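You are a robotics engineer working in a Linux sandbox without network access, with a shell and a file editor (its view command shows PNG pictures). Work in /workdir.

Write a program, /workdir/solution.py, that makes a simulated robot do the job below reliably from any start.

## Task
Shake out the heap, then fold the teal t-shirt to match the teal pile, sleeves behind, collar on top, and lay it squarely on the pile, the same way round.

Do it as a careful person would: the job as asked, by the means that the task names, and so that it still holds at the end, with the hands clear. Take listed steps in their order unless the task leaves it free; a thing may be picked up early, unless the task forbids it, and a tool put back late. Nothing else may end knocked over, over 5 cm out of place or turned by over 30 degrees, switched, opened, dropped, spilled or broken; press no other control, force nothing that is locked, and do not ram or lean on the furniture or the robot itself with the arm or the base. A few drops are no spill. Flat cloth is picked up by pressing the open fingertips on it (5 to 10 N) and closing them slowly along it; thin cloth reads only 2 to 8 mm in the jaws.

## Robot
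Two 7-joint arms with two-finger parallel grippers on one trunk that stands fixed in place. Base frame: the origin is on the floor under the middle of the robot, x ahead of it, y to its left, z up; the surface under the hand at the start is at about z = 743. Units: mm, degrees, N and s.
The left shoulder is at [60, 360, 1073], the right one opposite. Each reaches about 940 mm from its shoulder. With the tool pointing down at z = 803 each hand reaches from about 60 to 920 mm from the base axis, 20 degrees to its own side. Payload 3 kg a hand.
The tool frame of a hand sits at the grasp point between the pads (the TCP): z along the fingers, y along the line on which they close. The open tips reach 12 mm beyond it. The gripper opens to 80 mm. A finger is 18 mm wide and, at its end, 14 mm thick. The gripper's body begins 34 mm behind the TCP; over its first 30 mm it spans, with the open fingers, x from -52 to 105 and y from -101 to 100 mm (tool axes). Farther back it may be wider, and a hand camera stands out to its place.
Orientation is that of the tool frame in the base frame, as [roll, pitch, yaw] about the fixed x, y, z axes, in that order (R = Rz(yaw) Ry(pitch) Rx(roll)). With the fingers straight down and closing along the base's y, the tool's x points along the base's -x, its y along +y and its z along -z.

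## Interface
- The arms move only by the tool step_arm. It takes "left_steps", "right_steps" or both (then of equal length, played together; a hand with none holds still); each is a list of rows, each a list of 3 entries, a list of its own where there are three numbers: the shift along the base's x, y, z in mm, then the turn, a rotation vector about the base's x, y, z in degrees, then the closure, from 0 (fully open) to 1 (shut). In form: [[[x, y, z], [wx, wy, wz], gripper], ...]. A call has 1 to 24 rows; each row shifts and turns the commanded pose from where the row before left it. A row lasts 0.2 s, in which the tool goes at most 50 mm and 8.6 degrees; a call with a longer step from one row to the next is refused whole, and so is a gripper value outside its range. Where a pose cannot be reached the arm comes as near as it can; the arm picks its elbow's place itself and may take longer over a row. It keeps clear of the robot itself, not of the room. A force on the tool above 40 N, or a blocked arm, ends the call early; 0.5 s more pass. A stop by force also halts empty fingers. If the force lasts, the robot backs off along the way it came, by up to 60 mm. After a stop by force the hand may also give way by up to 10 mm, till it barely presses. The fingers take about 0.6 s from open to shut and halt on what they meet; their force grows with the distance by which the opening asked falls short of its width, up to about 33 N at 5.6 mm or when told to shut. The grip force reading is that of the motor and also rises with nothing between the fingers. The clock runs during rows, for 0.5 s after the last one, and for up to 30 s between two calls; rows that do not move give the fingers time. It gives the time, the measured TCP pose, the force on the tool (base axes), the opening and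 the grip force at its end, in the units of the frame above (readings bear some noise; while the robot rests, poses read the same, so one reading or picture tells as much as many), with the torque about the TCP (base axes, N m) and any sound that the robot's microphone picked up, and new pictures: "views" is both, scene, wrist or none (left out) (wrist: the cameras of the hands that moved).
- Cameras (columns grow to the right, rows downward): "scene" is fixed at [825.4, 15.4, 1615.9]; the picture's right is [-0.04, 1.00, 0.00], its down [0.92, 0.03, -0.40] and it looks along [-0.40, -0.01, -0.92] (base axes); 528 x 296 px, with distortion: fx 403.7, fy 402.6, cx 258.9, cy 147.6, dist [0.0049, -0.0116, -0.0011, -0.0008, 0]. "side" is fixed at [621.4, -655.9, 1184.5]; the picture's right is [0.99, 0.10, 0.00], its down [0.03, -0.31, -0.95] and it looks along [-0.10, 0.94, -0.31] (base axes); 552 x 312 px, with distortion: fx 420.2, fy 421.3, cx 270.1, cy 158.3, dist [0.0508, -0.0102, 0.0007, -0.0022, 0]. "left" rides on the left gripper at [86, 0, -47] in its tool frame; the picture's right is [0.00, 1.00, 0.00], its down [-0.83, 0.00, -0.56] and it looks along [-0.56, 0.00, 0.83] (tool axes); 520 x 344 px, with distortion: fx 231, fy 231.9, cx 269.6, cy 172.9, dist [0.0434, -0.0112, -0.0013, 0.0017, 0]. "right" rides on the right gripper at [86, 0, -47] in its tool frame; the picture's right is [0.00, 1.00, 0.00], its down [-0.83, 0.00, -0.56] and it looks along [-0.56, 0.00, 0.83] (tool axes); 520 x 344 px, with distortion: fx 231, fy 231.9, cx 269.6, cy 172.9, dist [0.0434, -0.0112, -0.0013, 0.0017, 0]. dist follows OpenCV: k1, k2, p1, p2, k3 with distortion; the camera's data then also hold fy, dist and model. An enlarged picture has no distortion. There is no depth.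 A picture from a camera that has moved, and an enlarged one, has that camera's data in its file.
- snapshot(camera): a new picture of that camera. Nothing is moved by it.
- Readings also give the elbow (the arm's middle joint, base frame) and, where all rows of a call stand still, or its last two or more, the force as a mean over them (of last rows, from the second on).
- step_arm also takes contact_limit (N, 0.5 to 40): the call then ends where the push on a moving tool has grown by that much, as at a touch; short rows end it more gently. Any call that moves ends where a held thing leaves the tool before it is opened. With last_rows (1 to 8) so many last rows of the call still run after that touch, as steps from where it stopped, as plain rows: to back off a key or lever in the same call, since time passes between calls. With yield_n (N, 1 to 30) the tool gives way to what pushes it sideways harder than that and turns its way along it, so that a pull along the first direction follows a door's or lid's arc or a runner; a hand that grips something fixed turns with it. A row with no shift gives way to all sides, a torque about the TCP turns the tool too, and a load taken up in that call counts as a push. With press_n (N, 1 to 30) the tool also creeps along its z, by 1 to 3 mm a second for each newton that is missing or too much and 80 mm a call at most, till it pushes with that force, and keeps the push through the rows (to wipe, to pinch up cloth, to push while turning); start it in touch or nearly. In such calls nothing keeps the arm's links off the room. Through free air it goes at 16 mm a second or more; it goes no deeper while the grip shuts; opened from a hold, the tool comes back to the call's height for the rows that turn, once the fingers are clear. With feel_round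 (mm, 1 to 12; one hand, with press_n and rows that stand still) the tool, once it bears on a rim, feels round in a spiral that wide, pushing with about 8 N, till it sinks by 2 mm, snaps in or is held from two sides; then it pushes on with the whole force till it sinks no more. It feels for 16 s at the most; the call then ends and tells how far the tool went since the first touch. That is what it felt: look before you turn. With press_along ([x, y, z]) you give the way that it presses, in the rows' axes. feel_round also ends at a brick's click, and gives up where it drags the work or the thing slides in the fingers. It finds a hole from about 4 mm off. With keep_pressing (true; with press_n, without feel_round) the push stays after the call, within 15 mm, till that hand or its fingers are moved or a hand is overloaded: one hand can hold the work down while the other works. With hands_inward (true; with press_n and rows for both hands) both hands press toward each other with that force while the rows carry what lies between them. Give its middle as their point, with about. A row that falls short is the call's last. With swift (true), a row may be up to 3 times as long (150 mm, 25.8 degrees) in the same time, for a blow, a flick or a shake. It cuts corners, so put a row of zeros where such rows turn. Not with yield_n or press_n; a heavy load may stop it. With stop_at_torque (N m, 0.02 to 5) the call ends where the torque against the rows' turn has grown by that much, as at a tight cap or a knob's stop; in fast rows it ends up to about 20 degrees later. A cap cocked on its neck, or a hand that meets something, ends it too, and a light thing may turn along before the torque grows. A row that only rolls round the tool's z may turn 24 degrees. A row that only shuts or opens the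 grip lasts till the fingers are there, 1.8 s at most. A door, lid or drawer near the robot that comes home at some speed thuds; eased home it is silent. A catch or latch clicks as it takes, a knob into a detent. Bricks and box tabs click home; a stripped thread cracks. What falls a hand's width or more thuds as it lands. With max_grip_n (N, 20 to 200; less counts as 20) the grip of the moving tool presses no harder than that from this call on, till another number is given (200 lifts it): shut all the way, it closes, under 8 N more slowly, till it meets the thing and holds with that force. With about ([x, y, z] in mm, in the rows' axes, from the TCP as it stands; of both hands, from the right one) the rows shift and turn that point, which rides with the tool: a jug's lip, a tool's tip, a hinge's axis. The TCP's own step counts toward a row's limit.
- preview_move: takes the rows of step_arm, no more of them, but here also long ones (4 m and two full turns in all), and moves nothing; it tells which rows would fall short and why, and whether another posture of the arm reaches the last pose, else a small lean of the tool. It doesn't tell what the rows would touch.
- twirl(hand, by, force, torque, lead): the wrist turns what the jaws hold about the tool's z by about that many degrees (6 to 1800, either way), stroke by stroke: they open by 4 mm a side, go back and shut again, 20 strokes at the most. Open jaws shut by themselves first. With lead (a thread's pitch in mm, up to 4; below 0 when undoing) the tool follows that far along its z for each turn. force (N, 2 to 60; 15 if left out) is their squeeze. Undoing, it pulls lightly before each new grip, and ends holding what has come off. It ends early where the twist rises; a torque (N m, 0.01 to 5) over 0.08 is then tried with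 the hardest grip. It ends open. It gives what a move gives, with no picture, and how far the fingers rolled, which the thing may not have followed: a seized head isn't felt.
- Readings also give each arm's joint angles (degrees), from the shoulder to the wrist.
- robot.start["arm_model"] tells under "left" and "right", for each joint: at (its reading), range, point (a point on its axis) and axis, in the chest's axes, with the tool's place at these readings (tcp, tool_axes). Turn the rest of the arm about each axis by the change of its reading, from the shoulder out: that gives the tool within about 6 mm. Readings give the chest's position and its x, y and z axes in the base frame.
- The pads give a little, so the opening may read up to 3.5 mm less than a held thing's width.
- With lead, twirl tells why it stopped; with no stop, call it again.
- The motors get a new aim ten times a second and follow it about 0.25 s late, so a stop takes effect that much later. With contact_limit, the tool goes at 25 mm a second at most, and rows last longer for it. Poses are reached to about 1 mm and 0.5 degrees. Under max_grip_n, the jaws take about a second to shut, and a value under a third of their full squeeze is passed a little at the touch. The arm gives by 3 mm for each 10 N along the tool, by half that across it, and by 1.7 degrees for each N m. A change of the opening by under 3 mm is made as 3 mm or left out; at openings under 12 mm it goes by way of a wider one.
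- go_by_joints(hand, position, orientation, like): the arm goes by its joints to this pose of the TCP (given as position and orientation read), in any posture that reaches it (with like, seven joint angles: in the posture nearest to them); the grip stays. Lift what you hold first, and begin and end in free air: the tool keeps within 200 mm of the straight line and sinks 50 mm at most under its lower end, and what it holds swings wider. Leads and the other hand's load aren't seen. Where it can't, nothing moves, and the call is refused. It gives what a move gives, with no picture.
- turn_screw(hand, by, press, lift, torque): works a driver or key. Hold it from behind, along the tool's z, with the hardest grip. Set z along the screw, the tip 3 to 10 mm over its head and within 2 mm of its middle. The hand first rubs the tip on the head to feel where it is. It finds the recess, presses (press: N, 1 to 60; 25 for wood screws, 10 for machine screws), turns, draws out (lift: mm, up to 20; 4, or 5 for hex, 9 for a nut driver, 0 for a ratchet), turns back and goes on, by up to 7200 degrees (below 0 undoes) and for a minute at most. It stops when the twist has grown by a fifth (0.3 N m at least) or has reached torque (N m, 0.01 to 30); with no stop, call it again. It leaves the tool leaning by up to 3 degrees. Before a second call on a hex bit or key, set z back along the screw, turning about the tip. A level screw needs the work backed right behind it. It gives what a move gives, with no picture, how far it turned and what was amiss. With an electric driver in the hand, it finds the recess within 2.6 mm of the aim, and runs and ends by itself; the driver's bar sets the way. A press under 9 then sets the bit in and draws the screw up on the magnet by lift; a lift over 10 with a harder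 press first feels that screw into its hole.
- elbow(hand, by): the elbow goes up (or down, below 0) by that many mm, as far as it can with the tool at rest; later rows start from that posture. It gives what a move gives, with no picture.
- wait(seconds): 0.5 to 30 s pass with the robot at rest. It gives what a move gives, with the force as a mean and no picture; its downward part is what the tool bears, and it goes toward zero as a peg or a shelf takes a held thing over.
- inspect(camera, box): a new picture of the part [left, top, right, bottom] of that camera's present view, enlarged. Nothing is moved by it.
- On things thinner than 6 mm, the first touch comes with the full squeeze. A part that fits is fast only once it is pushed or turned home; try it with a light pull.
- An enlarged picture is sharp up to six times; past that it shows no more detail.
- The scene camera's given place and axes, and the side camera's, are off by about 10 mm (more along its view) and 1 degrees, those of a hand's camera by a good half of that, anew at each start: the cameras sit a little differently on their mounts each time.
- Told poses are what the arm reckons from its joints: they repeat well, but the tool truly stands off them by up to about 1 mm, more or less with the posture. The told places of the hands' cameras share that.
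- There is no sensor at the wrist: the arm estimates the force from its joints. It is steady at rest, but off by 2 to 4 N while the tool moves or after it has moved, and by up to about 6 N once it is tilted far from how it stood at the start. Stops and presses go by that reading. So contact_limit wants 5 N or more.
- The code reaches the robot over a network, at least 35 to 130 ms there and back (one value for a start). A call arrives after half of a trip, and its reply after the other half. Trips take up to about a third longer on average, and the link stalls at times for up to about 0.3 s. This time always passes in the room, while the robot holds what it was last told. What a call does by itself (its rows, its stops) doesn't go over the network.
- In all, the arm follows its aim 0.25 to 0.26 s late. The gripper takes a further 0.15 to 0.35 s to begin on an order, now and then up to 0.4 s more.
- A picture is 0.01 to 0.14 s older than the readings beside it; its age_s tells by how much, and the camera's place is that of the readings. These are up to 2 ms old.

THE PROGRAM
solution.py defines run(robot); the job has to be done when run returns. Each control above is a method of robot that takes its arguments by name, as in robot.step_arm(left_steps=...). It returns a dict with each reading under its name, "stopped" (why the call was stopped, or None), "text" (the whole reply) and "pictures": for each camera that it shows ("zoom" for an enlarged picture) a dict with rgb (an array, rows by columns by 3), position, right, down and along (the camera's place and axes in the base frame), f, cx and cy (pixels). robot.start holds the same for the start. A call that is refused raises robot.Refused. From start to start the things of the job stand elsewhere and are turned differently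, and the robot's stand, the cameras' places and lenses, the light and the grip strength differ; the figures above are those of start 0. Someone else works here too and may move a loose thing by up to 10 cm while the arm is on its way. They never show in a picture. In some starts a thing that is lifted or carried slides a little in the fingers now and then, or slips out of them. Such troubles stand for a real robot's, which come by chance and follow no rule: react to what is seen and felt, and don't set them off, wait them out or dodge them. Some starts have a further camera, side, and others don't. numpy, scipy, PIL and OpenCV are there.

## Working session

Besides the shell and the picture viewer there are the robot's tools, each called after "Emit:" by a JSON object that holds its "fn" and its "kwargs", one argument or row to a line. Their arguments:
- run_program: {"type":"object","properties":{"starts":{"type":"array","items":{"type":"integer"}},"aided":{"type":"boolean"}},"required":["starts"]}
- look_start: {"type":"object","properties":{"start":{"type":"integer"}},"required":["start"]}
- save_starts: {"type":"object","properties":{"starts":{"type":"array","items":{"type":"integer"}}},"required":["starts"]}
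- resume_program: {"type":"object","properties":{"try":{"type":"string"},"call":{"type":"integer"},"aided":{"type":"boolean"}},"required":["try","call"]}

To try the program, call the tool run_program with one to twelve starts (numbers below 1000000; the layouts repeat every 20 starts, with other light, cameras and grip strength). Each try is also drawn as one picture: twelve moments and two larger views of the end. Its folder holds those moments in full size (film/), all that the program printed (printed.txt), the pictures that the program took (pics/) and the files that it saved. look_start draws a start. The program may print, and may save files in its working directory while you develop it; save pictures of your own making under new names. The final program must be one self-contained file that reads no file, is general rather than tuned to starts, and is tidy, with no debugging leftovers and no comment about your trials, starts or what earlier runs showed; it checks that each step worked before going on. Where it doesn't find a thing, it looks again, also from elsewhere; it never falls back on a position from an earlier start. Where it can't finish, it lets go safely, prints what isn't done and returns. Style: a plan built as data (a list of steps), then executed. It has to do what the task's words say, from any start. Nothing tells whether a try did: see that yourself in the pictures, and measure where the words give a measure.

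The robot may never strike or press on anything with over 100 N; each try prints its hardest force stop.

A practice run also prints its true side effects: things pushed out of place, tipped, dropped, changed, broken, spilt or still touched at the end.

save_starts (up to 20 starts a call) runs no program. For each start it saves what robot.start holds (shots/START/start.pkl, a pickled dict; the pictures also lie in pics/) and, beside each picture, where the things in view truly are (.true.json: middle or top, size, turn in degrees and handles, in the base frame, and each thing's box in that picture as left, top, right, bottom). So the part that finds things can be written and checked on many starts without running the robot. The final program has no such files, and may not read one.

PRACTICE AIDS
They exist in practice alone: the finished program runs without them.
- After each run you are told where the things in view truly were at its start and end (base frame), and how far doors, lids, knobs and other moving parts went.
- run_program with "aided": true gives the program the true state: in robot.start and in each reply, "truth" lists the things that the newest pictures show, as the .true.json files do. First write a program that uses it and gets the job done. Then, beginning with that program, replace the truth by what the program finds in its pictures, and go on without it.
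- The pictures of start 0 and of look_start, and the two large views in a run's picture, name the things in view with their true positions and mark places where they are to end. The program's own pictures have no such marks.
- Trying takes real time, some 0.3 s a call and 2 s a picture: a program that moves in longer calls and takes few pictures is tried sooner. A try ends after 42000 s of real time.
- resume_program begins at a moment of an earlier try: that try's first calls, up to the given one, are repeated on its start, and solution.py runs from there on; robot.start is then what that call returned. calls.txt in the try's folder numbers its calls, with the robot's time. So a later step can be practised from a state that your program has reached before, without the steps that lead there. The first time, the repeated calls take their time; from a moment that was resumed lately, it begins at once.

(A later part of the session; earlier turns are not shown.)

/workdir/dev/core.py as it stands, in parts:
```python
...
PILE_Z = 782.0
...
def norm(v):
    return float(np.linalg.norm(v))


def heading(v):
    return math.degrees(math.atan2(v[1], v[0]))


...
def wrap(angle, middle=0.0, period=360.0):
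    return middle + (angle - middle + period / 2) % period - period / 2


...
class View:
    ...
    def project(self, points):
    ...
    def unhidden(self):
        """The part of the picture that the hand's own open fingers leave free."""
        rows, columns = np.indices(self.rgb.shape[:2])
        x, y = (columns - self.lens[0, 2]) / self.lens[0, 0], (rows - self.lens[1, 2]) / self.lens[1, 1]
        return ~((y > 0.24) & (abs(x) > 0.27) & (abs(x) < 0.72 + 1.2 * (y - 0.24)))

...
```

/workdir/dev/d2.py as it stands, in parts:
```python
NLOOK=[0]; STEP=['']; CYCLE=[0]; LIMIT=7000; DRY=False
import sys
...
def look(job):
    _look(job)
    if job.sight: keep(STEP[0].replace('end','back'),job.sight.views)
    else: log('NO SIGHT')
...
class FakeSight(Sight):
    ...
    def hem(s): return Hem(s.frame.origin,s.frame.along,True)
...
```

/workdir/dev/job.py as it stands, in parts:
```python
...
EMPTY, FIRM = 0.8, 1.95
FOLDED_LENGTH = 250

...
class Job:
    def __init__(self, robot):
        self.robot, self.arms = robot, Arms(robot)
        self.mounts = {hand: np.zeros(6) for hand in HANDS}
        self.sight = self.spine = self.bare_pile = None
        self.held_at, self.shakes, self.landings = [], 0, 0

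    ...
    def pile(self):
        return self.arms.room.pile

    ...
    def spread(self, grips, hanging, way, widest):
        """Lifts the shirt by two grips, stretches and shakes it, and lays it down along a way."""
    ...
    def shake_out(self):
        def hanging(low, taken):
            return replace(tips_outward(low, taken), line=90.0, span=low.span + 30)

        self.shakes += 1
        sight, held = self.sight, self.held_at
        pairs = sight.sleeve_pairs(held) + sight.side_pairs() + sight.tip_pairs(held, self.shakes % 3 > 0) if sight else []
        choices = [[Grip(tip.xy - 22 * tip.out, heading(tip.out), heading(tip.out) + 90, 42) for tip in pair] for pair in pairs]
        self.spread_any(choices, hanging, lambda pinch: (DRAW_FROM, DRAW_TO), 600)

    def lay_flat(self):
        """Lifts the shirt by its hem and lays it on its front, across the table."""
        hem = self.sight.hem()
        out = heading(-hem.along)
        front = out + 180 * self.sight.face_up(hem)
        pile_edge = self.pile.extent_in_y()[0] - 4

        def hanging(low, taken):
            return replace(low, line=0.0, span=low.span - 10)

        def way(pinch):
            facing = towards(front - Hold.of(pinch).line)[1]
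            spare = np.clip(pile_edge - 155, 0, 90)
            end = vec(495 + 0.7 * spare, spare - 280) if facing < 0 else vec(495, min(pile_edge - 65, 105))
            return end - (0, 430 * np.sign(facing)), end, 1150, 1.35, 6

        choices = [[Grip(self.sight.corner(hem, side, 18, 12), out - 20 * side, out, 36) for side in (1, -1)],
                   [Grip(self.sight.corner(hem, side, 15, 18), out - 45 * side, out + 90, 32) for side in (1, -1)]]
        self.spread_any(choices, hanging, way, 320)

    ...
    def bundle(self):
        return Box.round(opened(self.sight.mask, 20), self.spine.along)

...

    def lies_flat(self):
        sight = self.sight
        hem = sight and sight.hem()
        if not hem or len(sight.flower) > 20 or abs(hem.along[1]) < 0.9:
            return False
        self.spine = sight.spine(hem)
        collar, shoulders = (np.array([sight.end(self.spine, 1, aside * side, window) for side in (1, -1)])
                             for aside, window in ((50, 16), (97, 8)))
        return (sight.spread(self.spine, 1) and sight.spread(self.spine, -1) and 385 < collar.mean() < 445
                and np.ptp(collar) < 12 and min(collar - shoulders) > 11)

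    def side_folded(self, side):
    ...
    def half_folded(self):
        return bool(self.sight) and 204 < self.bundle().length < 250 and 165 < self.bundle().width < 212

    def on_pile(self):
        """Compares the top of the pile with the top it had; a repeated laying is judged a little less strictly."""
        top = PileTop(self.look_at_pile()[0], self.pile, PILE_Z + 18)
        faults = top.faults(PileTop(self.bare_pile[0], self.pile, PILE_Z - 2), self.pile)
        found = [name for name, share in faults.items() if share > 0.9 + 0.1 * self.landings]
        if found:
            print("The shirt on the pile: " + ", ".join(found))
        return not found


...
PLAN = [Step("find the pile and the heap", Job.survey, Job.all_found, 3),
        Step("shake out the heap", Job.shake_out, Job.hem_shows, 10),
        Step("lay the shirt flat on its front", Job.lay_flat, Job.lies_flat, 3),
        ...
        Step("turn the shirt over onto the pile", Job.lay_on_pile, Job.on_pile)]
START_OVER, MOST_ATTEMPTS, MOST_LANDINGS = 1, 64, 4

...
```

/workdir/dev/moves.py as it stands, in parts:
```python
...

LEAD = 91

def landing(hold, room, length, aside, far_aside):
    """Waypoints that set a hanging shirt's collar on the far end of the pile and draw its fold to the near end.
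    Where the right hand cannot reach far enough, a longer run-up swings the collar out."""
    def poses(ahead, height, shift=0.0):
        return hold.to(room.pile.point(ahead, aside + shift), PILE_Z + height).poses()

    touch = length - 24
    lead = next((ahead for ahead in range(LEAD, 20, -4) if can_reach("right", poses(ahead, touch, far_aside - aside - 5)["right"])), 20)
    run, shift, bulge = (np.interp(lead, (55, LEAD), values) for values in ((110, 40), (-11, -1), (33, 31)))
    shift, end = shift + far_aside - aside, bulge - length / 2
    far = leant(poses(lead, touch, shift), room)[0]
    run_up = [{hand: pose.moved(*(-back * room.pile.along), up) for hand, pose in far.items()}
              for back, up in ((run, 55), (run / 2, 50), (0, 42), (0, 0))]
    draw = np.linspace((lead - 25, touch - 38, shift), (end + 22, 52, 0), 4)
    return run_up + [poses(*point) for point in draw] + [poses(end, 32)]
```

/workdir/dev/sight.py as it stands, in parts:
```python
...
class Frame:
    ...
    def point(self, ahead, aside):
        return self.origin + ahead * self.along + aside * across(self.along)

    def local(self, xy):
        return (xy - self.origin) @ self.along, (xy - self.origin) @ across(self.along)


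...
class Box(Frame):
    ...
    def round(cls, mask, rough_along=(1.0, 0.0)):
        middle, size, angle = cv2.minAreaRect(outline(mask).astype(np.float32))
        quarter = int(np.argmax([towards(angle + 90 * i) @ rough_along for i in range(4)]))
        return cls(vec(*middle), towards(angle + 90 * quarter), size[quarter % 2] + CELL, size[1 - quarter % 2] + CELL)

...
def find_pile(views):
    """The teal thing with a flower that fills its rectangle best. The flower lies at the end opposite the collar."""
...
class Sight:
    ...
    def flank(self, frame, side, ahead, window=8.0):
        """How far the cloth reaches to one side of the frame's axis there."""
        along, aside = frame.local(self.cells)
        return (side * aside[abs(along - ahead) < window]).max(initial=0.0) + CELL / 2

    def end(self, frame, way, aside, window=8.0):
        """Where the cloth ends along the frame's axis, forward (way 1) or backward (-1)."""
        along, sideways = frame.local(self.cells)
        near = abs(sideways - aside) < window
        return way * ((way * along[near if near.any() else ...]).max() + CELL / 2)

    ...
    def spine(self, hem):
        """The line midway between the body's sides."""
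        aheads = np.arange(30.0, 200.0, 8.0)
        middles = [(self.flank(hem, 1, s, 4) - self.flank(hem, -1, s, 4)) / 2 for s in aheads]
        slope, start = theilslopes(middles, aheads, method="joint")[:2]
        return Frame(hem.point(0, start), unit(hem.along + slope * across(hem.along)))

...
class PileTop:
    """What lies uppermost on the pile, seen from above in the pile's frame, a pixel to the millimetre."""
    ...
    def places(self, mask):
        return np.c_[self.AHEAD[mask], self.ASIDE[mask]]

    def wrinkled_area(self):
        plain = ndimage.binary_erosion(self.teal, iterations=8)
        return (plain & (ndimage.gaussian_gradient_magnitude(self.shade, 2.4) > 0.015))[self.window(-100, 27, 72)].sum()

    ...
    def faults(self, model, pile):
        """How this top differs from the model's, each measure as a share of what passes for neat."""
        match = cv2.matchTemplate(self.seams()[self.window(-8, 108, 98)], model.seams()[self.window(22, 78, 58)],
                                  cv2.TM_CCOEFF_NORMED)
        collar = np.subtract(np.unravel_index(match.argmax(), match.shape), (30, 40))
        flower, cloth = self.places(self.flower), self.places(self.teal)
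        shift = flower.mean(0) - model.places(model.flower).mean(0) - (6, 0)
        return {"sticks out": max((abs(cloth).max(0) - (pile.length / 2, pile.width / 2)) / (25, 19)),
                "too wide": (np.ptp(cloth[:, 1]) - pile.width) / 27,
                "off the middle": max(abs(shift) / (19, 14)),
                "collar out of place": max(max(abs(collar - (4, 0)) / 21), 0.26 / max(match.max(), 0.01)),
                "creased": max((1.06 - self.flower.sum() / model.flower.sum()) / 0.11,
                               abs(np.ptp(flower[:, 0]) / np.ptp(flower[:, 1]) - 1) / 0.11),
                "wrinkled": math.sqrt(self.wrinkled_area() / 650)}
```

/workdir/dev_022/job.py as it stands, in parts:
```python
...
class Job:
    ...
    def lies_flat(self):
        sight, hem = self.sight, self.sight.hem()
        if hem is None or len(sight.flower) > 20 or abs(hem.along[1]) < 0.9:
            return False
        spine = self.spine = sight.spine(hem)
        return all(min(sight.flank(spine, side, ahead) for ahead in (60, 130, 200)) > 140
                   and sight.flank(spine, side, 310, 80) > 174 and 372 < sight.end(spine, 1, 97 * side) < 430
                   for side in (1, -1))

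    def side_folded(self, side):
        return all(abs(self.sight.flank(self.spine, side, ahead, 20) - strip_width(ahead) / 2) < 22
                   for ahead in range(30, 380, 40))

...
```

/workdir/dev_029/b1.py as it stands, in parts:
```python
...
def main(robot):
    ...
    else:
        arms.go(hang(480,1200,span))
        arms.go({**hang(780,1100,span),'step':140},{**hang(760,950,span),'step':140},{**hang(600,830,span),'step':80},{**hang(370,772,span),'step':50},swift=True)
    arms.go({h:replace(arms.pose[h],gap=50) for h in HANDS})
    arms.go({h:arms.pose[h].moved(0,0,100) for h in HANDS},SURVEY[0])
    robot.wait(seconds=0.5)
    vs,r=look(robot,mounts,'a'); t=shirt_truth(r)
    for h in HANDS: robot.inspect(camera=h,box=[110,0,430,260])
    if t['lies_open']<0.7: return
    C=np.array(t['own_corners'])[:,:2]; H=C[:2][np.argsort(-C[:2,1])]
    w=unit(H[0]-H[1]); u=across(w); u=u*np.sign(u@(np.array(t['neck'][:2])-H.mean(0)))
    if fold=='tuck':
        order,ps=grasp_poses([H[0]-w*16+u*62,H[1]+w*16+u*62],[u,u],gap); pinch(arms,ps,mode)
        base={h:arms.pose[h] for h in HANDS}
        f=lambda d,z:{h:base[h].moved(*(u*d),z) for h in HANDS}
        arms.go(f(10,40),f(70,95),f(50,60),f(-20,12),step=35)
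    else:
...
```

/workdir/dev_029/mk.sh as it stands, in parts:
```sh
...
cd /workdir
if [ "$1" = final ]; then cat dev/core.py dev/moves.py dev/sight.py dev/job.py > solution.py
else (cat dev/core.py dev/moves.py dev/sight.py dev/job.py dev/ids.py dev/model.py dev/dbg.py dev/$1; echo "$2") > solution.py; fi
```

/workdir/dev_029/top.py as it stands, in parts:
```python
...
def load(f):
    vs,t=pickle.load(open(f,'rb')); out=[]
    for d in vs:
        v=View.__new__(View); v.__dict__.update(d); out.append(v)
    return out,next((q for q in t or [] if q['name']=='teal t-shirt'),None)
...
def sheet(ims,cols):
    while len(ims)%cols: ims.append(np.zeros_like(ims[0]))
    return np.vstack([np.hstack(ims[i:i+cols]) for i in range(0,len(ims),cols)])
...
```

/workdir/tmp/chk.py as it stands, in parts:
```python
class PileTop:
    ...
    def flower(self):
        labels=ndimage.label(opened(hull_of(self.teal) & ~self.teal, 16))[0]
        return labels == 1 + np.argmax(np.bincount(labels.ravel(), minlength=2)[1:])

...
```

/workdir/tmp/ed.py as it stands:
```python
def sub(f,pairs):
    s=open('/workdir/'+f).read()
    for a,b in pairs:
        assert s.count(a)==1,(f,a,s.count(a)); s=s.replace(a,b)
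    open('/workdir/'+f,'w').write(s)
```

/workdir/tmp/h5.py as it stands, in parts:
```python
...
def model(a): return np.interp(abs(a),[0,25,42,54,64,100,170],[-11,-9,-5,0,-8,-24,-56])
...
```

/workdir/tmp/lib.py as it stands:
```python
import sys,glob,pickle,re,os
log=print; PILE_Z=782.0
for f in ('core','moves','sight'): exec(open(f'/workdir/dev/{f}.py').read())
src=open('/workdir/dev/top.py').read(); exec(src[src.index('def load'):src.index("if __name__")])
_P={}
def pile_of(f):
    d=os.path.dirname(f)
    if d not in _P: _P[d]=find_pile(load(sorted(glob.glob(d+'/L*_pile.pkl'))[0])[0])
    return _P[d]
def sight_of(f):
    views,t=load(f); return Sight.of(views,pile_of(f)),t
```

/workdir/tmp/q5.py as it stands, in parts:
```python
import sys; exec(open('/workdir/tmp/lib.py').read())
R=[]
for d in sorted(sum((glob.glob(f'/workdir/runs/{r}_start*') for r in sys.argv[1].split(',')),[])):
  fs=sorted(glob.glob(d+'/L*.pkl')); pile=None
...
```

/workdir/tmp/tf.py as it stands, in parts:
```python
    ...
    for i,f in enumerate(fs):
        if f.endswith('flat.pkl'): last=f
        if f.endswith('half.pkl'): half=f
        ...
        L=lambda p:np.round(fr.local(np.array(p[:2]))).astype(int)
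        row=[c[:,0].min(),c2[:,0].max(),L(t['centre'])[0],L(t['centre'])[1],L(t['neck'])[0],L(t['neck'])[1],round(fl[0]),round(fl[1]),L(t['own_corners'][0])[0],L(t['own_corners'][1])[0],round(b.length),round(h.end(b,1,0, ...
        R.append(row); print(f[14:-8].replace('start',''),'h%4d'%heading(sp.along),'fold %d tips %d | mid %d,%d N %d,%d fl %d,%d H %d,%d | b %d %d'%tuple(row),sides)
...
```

View /workdir/v/t.png

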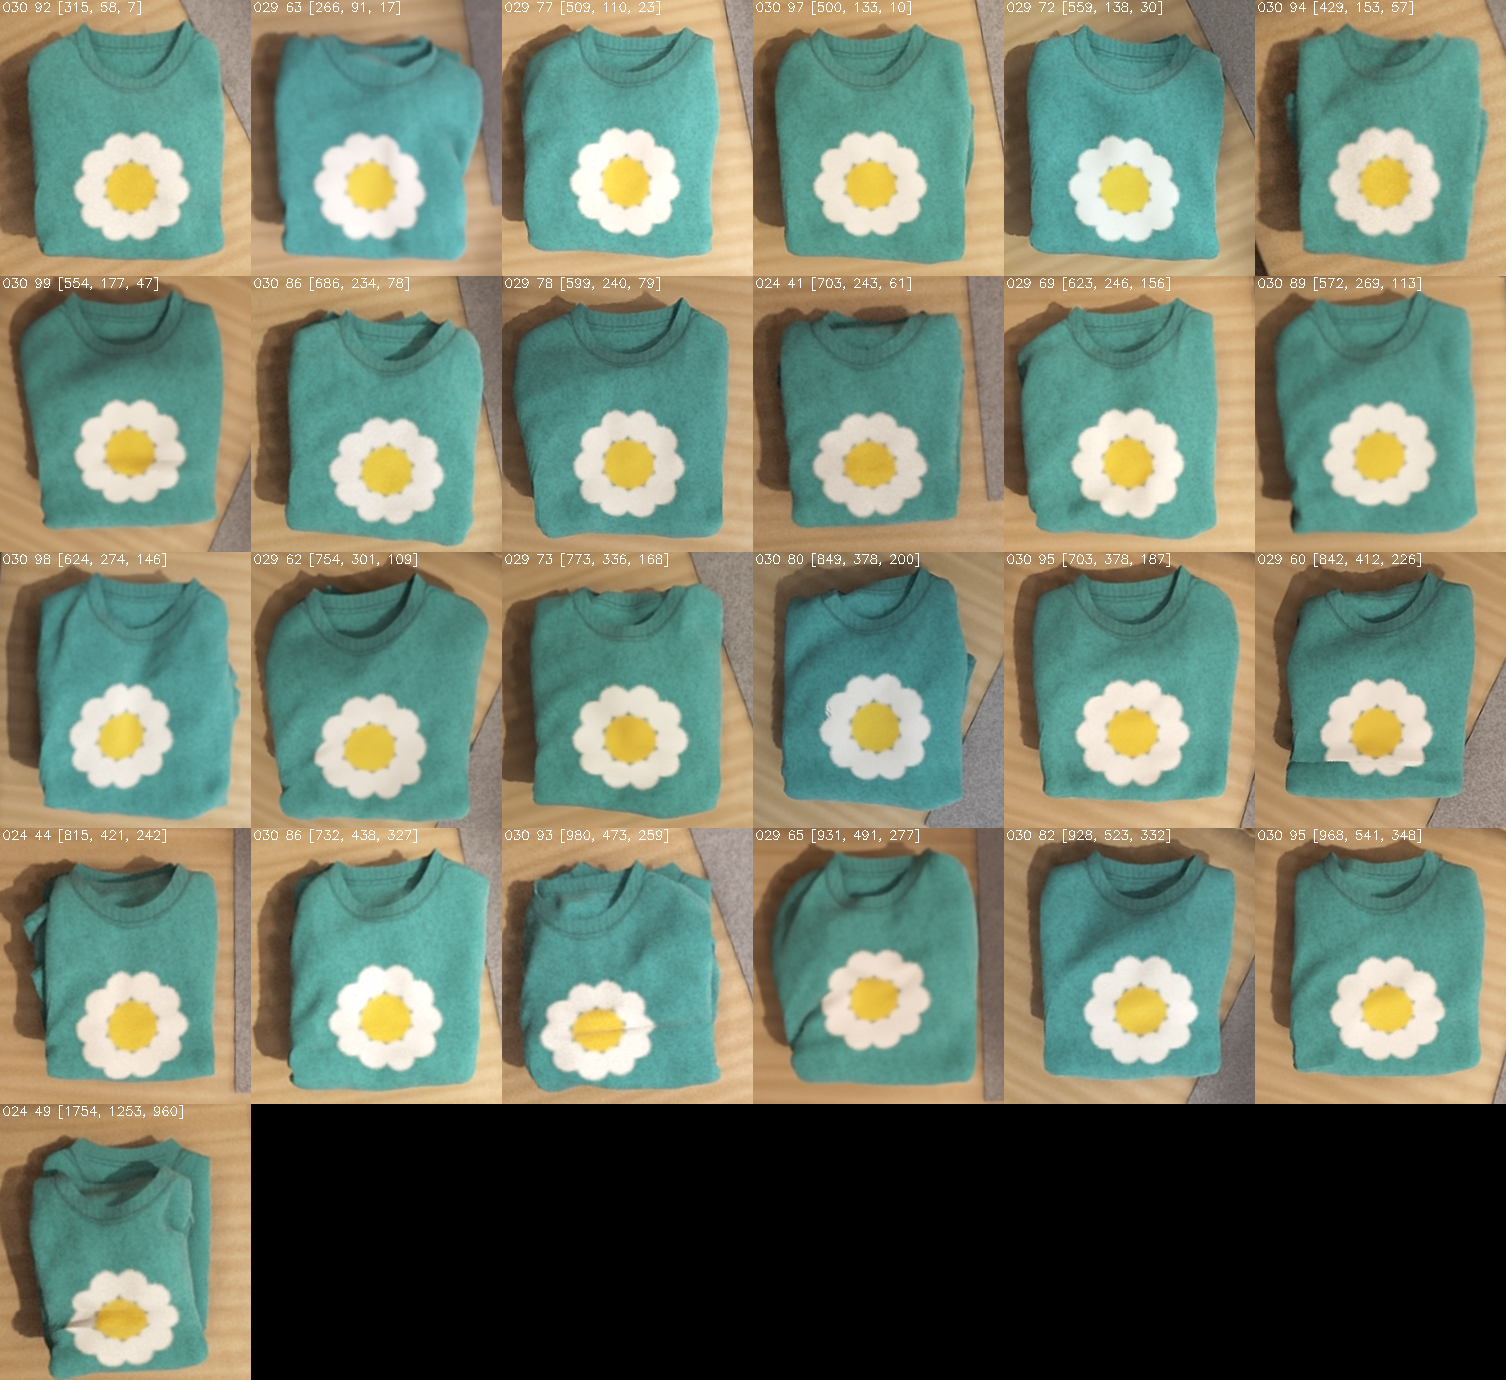

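```bash
cd /workdir; cat > tmp/q6.py <<'E'
import sys; exec(open('/workdir/tmp/lib.py').read())
R=[]
for d in sorted(sum((glob.glob(f'/workdir/runs/{r}_start*') for r in sys.argv[1].split(',')),[])):
  fs=sorted(glob.glob(d+'/L*.pkl')); pile=None
  for i,f in enumerate(fs):
    if 'pile' in f: pv=load(f)[0][0]; pile=find_pile([pv]) or pile
    if not f.endswith('end.pkl') or pile is None: continue
    vs,t=load(f)
    if vs[0].place[1]<200: continue
    T=PileTop(vs[0],pile,PILE_Z+18); M=PileTop(pv,pile,PILE_Z-2)
    def fill(T):
        m=ndimage.binary_fill_holes(T.teal); c,(a,b),ang=cv2.minAreaRect(T.places(m).astype(np.float32)); return round(m.sum()/a/b,3),round(wrap(ang,0,90),1)
    R.append((fill(T),fill(M),f[14:-8].replace('start',''),t['top_z'],t['lies_open']))
for r in sorted(R): print(*r)
E
python3 tmp/q6.py 024,029,030 | sed 's/np.float64//g'
```

```text
((0.635), -0.7) ((0.696), 0.8) 024_44/L12 824.0 0.25
((0.682), 0.0) ((0.698), 0.0) 024_49/L12 832.0 0.22
((0.701), 1.0) ((0.698), 0.0) 030_93/L11 824.0 0.29
((0.84), -0.6) ((0.698), 0.0) 029_62/L10 821.0 0.32
((0.847), -1.3) ((0.702), 0.0) 030_80/L09 821.0 0.29
((0.854), -5.6) ((0.696), 0.0) 030_94/L09 820.0 0.3
((0.871), -0.5) ((0.704), 0.0) 029_60/L10 824.0 0.28
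((0.874), 0.0) ((0.7), 0.0) 029_78/L10 822.0 0.32
((0.879), 0.0) ((0.697), 0.0) 030_97/L10 817.0 0.31
((0.883), 0.0) ((0.696), 0.0) 030_95/L22 818.0 0.3
((0.887), -3.5) ((0.696), 0.0) 030_98/L14 821.0 0.32
((0.887), -1.0) ((0.699), 0.0) 030_86/L15 821.0 0.3
((0.887), 2.9) ((0.699), 0.0) 029_69/L11 818.0 0.3
((0.889), 1.7) ((0.696), 0.0) 030_99/L09 820.0 0.31
((0.892), 0.0) ((0.692), 0.7) 024_41/L12 824.0 0.26
((0.895), 0.0) ((0.69), 0.7) 029_63/L13 820.0 0.29
((0.899), -4.5) ((0.697), 0.0) 030_86/L24 824.0 0.29
((0.9), -2.9) ((0.703), 0.0) 030_82/L11 823.0 0.28
((0.903), -1.8) ((0.705), 0.0) 029_72/L14 818.0 0.3
((0.904), 0.0) ((0.692), -0.8) 029_65/L11 825.0 0.31
((0.907), 2.9) ((0.696), 0.0) 030_89/L09 818.0 0.32
((0.908), 2.3) ((0.695), 0.0) 030_92/L13 821.0 0.3
((0.909), -1.8) ((0.698), -0.6) 029_77/L12 820.0 0.3
((0.913), 0.0) ((0.699), 0.0) 029_73/L12 823.0 0.3
((0.914), -1.1) ((0.7), 0.0) 030_95/L10 822.0 0.29
```

```bash
cd /workdir; cat > tmp/fa.py <<'E'
import sys; exec(open('/workdir/tmp/lib.py').read())
R=[]
for d in sorted(sum((glob.glob(f'/workdir/runs/{r}_start*') for r in sys.argv[1].split(',')),[])):
  fs=sorted(glob.glob(d+'/L*.pkl'))
  for i,f in enumerate(fs[:-1]):
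    if not(f.endswith('flat.pkl') and fs[i+1].endswith('side1.pkl')): continue
    g,t=sight_of(f); sp=g.spine(g.hem()); A,B=np.mgrid[445:-25:-2,250:-250:-2]
    xy=sp.point(A[...,None],B[...,None]); P=np.dstack([xy,np.full(A.shape,750.)]); acc=0; W=0
    for v in g.views:
        px=v.project(P).astype(np.float32); ok=cv2.remap(v.unhidden().astype(np.float32),px[...,0],px[...,1],cv2.INTER_LINEAR)>0.99
        dd=P-v.place; r=np.linalg.norm(dd,axis=-1); w=ok*(-dd[...,2]/r)**8/(r/400)**16; acc=acc+w[...,None]*cv2.remap(v.rgb,px[...,0],px[...,1],cv2.INTER_CUBIC); W=W+w
    im=np.ascontiguousarray((255*(acc/W[...,None]/255)**0.75).astype(np.uint8))
    for p in t['own_corners']+[t['neck']]:
        a,b=sp.local(np.array(p[:2])); cv2.circle(im,(int((250-b)/2),int((445-a)/2)),2,(255,0,0),-1)
    cv2.putText(im,'%s %d'%(f[14:-9].replace('_start',' '),heading(sp.along)),(2,11),0,0.42,(255,255,255),1); R.append(im)
cv2.imwrite('/workdir/v/t.png',sheet(R,6)[...,::-1])
E
python3 tmp/fa.py 029,030
```

```text
/workdir/tmp/fa.py:12: RuntimeWarning: invalid value encountered in divide
  im=np.ascontiguousarray((255*(acc/W[...,None]/255)**0.75).astype(np.uint8))
/workdir/tmp/fa.py:12: RuntimeWarning: invalid value encountered in cast
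  im=np.ascontiguousarray((255*(acc/W[...,None]/255)**0.75).astype(np.uint8))
```

View /workdir/v/t.png

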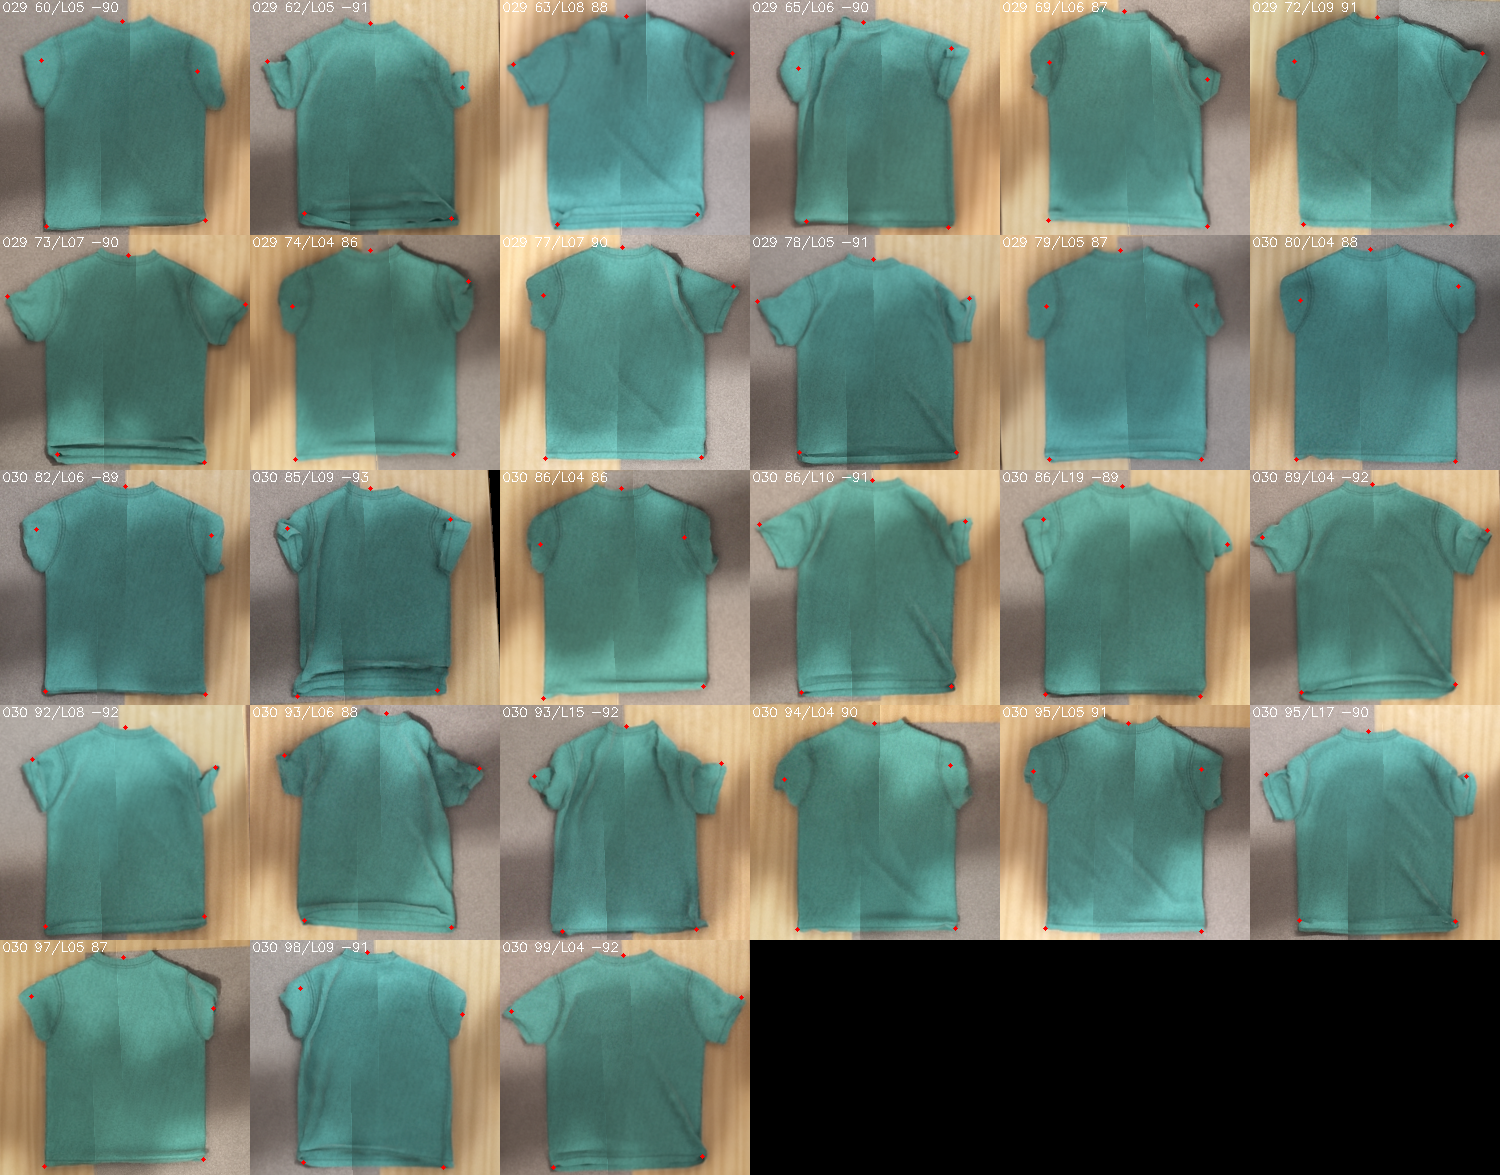

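```bash
cd /workdir; cat > tmp/fw.py <<'E'
import sys; exec(open('/workdir/tmp/lib.py').read())
R=[]
for d in sorted(sum((glob.glob(f'/workdir/runs/{r}_start*') for r in sys.argv[1].split(',')),[])):
  fs=sorted(glob.glob(d+'/L*.pkl'))
  for i,f in enumerate(fs[:-1]):
    if not(f.endswith('flat.pkl') and fs[i+1].endswith('side1.pkl')): continue
    g,t=sight_of(f); sp=g.spine(g.hem())
    w=[round(g.flank(sp,1,a)+g.flank(sp,-1,a)) for a in(40,90,140,190)]
    R.append((np.mean(w[2:]),f[14:-9].replace('_start',' '),round(heading(sp.along)),w,[round(g.end(sp,1,0,60)-g.end(sp,1,a)) for a in(140,97,-97,-140)],[round(g.flank(sp,s,310,80)) for s in(1,-1)],round(g.end(sp,1,0,60)-g.end(sp,-1,0,60))))
for r in sorted(R): print(*r)
E
python3 tmp/fw.py 024,029,030
```

```text
286.5 030 93/L15 -92 [300, 292, 287, 286] [51, 29, 37, 67] [193, 203] 427
304.0 030 85/L09 -93 [298, 303, 303, 305] [47, 24, 36, 57] [199, 193] 434
304.0 030 93/L06 89 [314, 310, 308, 300] [58, 37, 30, 83] [199, 216] 449
306.0 029 69/L06 88 [307, 307, 306, 306] [41, 22, 53, 95] [189, 191] 431
307.0 029 65/L06 -91 [318, 314, 308, 306] [33, 18, 24, 38] [191, 189] 421
307.0 030 98/L09 -91 [306, 308, 310, 304] [45, 25, 33, 55] [189, 184] 440
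312.0 030 89/L04 -92 [306, 307, 310, 314] [41, 21, 29, 45] [241, 233] 437
312.0 030 95/L05 91 [316, 314, 312, 312] [38, 19, 21, 46] [203, 194] 433
312.0 030 99/L04 -92 [307, 307, 309, 315] [43, 20, 22, 38] [244, 237] 440
313.0 030 86/L10 -92 [314, 309, 312, 314] [51, 25, 34, 78] [237, 195] 443
313.0 030 95/L17 -91 [306, 308, 312, 314] [39, 18, 27, 57] [227, 203] 416
314.0 029 78/L05 -91 [316, 314, 316, 312] [44, 25, 31, 60] [233, 203] 423
315.0 029 62/L05 -91 [312, 316, 314, 316] [42, 21, 41, 76] [225, 191] 428
315.0 029 63/L08 89 [316, 314, 316, 314] [44, 27, 15, 34] [235, 216] 432
315.0 030 92/L08 -92 [320, 320, 317, 313] [47, 26, 37, 75] [207, 187] 425
315.0 030 94/L04 90 [316, 314, 314, 316] [38, 20, 22, 40] [203, 191] 424
317.5 029 72/L09 92 [310, 313, 316, 319] [42, 21, 26, 43] [200, 223] 436
319.0 029 73/L07 -90 [316, 316, 316, 322] [40, 22, 24, 46] [240, 246] 432
319.0 030 82/L06 -89 [320, 318, 318, 320] [37, 20, 23, 44] [207, 199] 428
320.0 029 60/L05 -90 [316, 316, 318, 322] [37, 20, 25, 45] [206, 201] 422
320.0 029 74/L04 86 [321, 320, 320, 320] [41, 20, 25, 39] [195, 195] 422
320.0 029 77/L07 90 [322, 324, 320, 320] [36, 18, 25, 55] [199, 227] 433
320.0 030 86/L19 -89 [320, 318, 320, 320] [37, 18, 26, 44] [204, 214] 430
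320.5 030 97/L05 88 [322, 321, 322, 319] [44, 22, 22, 45] [215, 185] 427
321.0 024 41/L07 90 [322, 320, 322, 320] [33, 16, 19, 39] [201, 204] 407
321.5 024 58/L09 -88 [318, 319, 320, 323] [33, 17, 20, 42] [194, 250] 411
322.0 024 44/L07 -91 [318, 320, 320, 324] [36, 19, 23, 42] [204, 198] 417
322.0 024 49/L07 -93 [321, 319, 321, 323] [40, 22, 23, 43] [200, 200] 420
324.0 030 80/L04 88 [324, 324, 324, 324] [40, 21, 22, 39] [193, 200] 433
324.5 029 79/L05 87 [324, 325, 324, 325] [44, 24, 24, 42] [197, 194] 427
325.0 030 86/L04 87 [327, 326, 325, 325] [36, 18, 22, 40] [196, 185] 419
```

```bash
cd /workdir; ls runs/030_start94/pics | wc -l; ls runs/030_start94/pics | head -8; du -sh runs; df -h . | tail -1; sed -n 1,12p runs/030_start94/calls.txt | cut -c1-150; grep '^\[' runs/030_start94/log.txt | cut -c1-70 | sed -n 1,24p
```

```text
574
000_left.json
000_left.png
000_right.json
000_right.png
000_scene.json
000_scene.png
000_side.json
000_side.png
13G	runs
/dev/vda        252G   14G   68G  18% /
1 1.1 s step_arm
2 1.3 s snapshot
3 1.4 s snapshot
4 3.0 s step_arm
5 3.2 s snapshot
6 3.2 s snapshot
7 5.0 s step_arm
8 5.1 s snapshot
9 5.2 s snapshot
10 9.6 s step_arm
11 9.7 s snapshot
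12 9.8 s snapshot
[1     3s    1.1] survey/views_from n2 c1.0 swift | l [590, 151, 1190.
[4     9s    3.0] survey/views_from n5 c0.0 swift | l [599, 300, 1060.
[7    14s    5.0] survey/views_from n5 c0.0 swift | l [521, 200, 1019.
[10    25s    9.6] look_at_pile/views_from n3 c2.9 swift | l [679, 338
[13    37s   13.4] spread/pinch n5 c1.9 swift | l [614, 44, 960.4] F[0
[14    57s   15.0] pinch/nip n5 c0.0  | l [614, 44, 762.4] F[-0.9, 1.1
[15   120s   16.6] pinch/nip n5 c0.0 press_n | l [615, 44, 759.5] F[-2
[16   192s   18.4] pinch/nip n2 c0.0 max_grip_n | l [615, 43, 759.6] F
[17   232s   19.5] nip/wait n0 c0.0 seconds | l [615, 43, 759.6] F[-0.
[18   308s   22.1] spread_any/spread n5 c0.2 swift max_grip_n | l [570
[19   412s   25.1] spread/stretch n7 c0.0 contact_limit | l [570, 103,
[20   543s   28.0] spread/stretch n7 c0.0 contact_limit | l [570, 149,
[21   627s   30.4] spread_any/spread n8 c0.0 swift max_grip_n | l [571
[22   660s   31.7] spread_any/spread n3 c0.0 swift max_grip_n | l [803
[23   739s   34.2] spread_any/spread n8 c0.0 swift max_grip_n | l [386
[24   787s   36.0] spread/let_go n3 c0.0 max_grip_n | l [385, 108, 804
[25   801s   37.8] spread/let_go n2 c0.0 swift | l [386, 108, 919.8] F
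[26   806s   40.2] look/views_from n5 c0.0 swift | l [569, 59, 1170.3]
[29   811s   42.3] look/views_from n2 c0.0 swift | l [700, 60, 1120.6]
[32   823s   47.5] spread/pinch n5 c2.6 swift | l [612, 71, 959.4] F[-
[33   835s   49.1] pinch/nip n5 c0.0  | l [612, 71, 762.0] F[-0.7, 0.1
[34   867s   50.7] pinch/nip n5 c0.0 press_n | l [612, 72, 757.7] F[-1
[35   901s   52.4] pinch/nip n2 c0.0 max_grip_n | l [612, 71, 758.0] F
[36   923s   53.6] nip/wait n0 c0.0 seconds | l [612, 71, 758.0] F[-0.
```

```bash
cd /workdir; cp -r dev dev_030; python3 - <<'E'
import sys; sys.path.insert(0,'tmp')
from ed import sub
sub('dev/moves.py',[
("LEAD = 91","LEAD = 93"),
("""    run, shift, bulge = (np.interp(lead, (55, LEAD), values) for values in ((110, 40), (-11, -1), (33, 31)))
    shift, end = shift + far_aside - aside, bulge - length / 2
""","""    run, shift = (np.interp(lead, (55, LEAD), values) for values in ((110, 40), (-11, -1)))
    shift, end = shift + far_aside - aside, 35 - length / 2
"""),
])
sub('dev/sight.py',[
("""        shift = flower.mean(0) - model.places(model.flower).mean(0) - (6, 0)
        return {"sticks out": max((abs(cloth).max(0) - (pile.length / 2, pile.width / 2)) / (25, 19)),
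                "too wide": (np.ptp(cloth[:, 1]) - pile.width) / 27,
""","""        shift = flower.mean(0) - model.places(model.flower).mean(0) - (8, 0)
        filled = (self.teal | self.flower).sum() / np.prod(cv2.minAreaRect(cloth.astype(np.float32))[1])
        return {"sticks out": max((abs(cloth - (6, 0)).max(0) - (pile.length / 2, pile.width / 2)) / (21, 18)),
                "too wide": (np.ptp(cloth[:, 1]) - pile.width) / 26,
                "not square": (0.95 - filled) / 0.095,
"""),
("abs(collar - (4, 0))","abs(collar - (6, 0))"),
("self.wrinkled_area() / 650","self.wrinkled_area() / 1100"),
])
sub('dev/job.py',[
("FOLDED_LENGTH = 250","FOLDED_LENGTH = 245"),
("self.held_at, self.shakes, self.landings = [], 0, 0","self.held_at, self.shakes, self.layings, self.landings = [], 0, 0, 0"),
("        self.shakes += 1\n","        self.shakes, self.layings = self.shakes + 1, 0\n"),
("""        hem = self.sight.hem()
        out = heading(-hem.along)
""","""        self.layings += 1
        hem = self.sight.hem()
        out = heading(-hem.along)
"""),
("""    def lies_flat(self):
        sight = self.sight
""","""    def lies_flat(self):
        \"\"\"Face down, at full length and width, with no shoulder tucked under; each repeat is judged less strictly.\"\"\"
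        sight, slack = self.sight, self.layings - 1
"""),
("""        self.spine = sight.spine(hem)
        collar, shoulders = (np.array([sight.end(self.spine, 1, aside * side, window) for side in (1, -1)])
                             for aside, window in ((50, 16), (97, 8)))
        return (sight.spread(self.spine, 1) and sight.spread(self.spine, -1) and 385 < collar.mean() < 445
                and np.ptp(collar) < 12 and min(collar - shoulders) > 11)
""","""        spine = self.spine = sight.spine(hem)
        collar, shoulders, seams = (np.array([sight.end(spine, 1, aside * side, window) for side in (1, -1)])
                                    for aside, window in ((50, 16), (97, 8), (140, 8)))
        chest = sum(sight.flank(spine, side, ahead) for side in (1, -1) for ahead in (140, 190)) / 2
        return (sight.spread(spine, 1) and sight.spread(spine, -1) and chest > 310 - 5 * slack
                and 385 < collar.mean() < 445 and np.ptp(collar) < 12
                and min(collar - shoulders) > 11 and max(collar - seams) < 64 + 12 * slack)
"""),
("204 < self.bundle().length < 250 and 165 < self.bundle().width < 212","198 < self.bundle().length < 238 and 165 < self.bundle().width < 210"),
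("""            print("The shirt on the pile: " + ", ".join(found))
""","""            print("The shirt on the pile: " + ", ".join(found))
            self.look()
"""),
("Job.hem_shows, 10)","Job.hem_shows, 16)"),
("1, 64, 4","1, 100, 4"),
])
sub('dev/d2.py',[("LIMIT=7000","LIMIT=9000")])
E
python3 tmp/q3.py 029,030 | cut -c1-140
```

```text
029_60/L10 218x182 stick 0.36 too w 0.12 not s 0.85 off t 0.47 colla 0.50 creas 1.14 wrink 0.77 
029_62/L10 224x187 stick 1.23 too w 1.26 not s 1.17 off t 0.48 colla 0.71 creas 0.49 wrink 0.67 
029_63/L13 221x186 stick 0.86 too w 0.66 not s 0.59 off t 0.50 colla 0.78 creas 0.32 wrink 0.16 PASS
029_65/L11 218x181 stick 0.81 too w 0.74 not s 0.49 off t 0.66 colla 0.53 creas 0.74 wrink 0.87 PASS
029_69/L11 219x183 stick 1.05 too w 0.48 not s 0.66 off t 0.09 colla 0.46 creas 0.16 wrink 0.55 
029_72/L14 222x187 stick 0.84 too w 0.30 not s 0.50 off t 0.41 colla 0.54 creas 0.33 wrink 0.22 PASS
029_73/L12 220x186 stick 1.23 too w 0.11 not s 0.40 off t 0.19 colla 0.42 creas 0.78 wrink 0.66 
029_77/L12 219x183 stick 0.83 too w 0.35 not s 0.44 off t 0.16 colla 0.48 creas 0.16 wrink 0.17 PASS
029_78/L10 220x185 stick 1.12 too w 1.02 not s 0.81 off t 0.16 colla 0.51 creas 0.25 wrink 0.48 
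030_80/L09 219x181 stick 0.88 too w 0.36 not s 1.09 off t 0.49 colla 0.48 creas 0.41 wrink 0.67 
030_82/L11 221x185 stick 0.63 too w 0.26 not s 0.53 off t 0.85 colla 0.57 creas 0.40 wrink 1.16 
030_86/L15 220x185 stick 1.04 too w 0.48 not s 0.67 off t 0.73 colla 0.61 creas 0.56 wrink 1.00 
030_86/L24 220x186 stick 1.36 too w 0.30 not s 0.54 off t 0.72 colla 0.81 creas 0.56 wrink 0.33 
030_89/L09 217x183 stick 0.87 too w 0.57 not s 0.46 off t 0.24 colla 0.52 creas 0.72 wrink 0.61 PASS
030_92/L13 219x184 stick 0.92 too w 0.37 not s 0.44 off t 0.39 colla 0.43 creas 0.55 wrink 0.11 PASS
030_93/L11 220x185 stick 1.07 too w 0.43 not s 0.60 off t 2.17 colla 1.71 creas 0.88 wrink 1.07 
030_94/L09 217x183 stick 1.20 too w 0.55 not s 1.02 off t 0.23 colla 0.64 creas 0.16 wrink 0.58 
030_95/L10 219x184 stick 0.60 too w 0.29 not s 0.38 off t 0.48 colla 0.42 creas 0.87 wrink 0.89 PASS
030_95/L22 219x184 stick 0.87 too w 0.71 not s 0.71 off t 0.23 colla 0.43 creas 0.56 wrink 0.85 PASS
030_97/L10 218x183 stick 1.13 too w 0.49 not s 0.76 off t 0.57 colla 0.48 creas 0.64 wrink 0.10 
030_98/L14 218x183 stick 1.33 too w 0.63 not s 0.67 off t 0.31 colla 0.71 creas 0.72 wrink 0.80 
030_99/L09 218x183 stick 0.64 too w 0.61 not s 0.65 off t 0.47 colla 0.51 creas 0.65 wrink 0.55 PASS
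```

```bash
cd /workdir; python3 dev/top.py 030 92,95,98,86,93,97 '_op' 3.0 '(290,320)'
```

```text
(no output)
```

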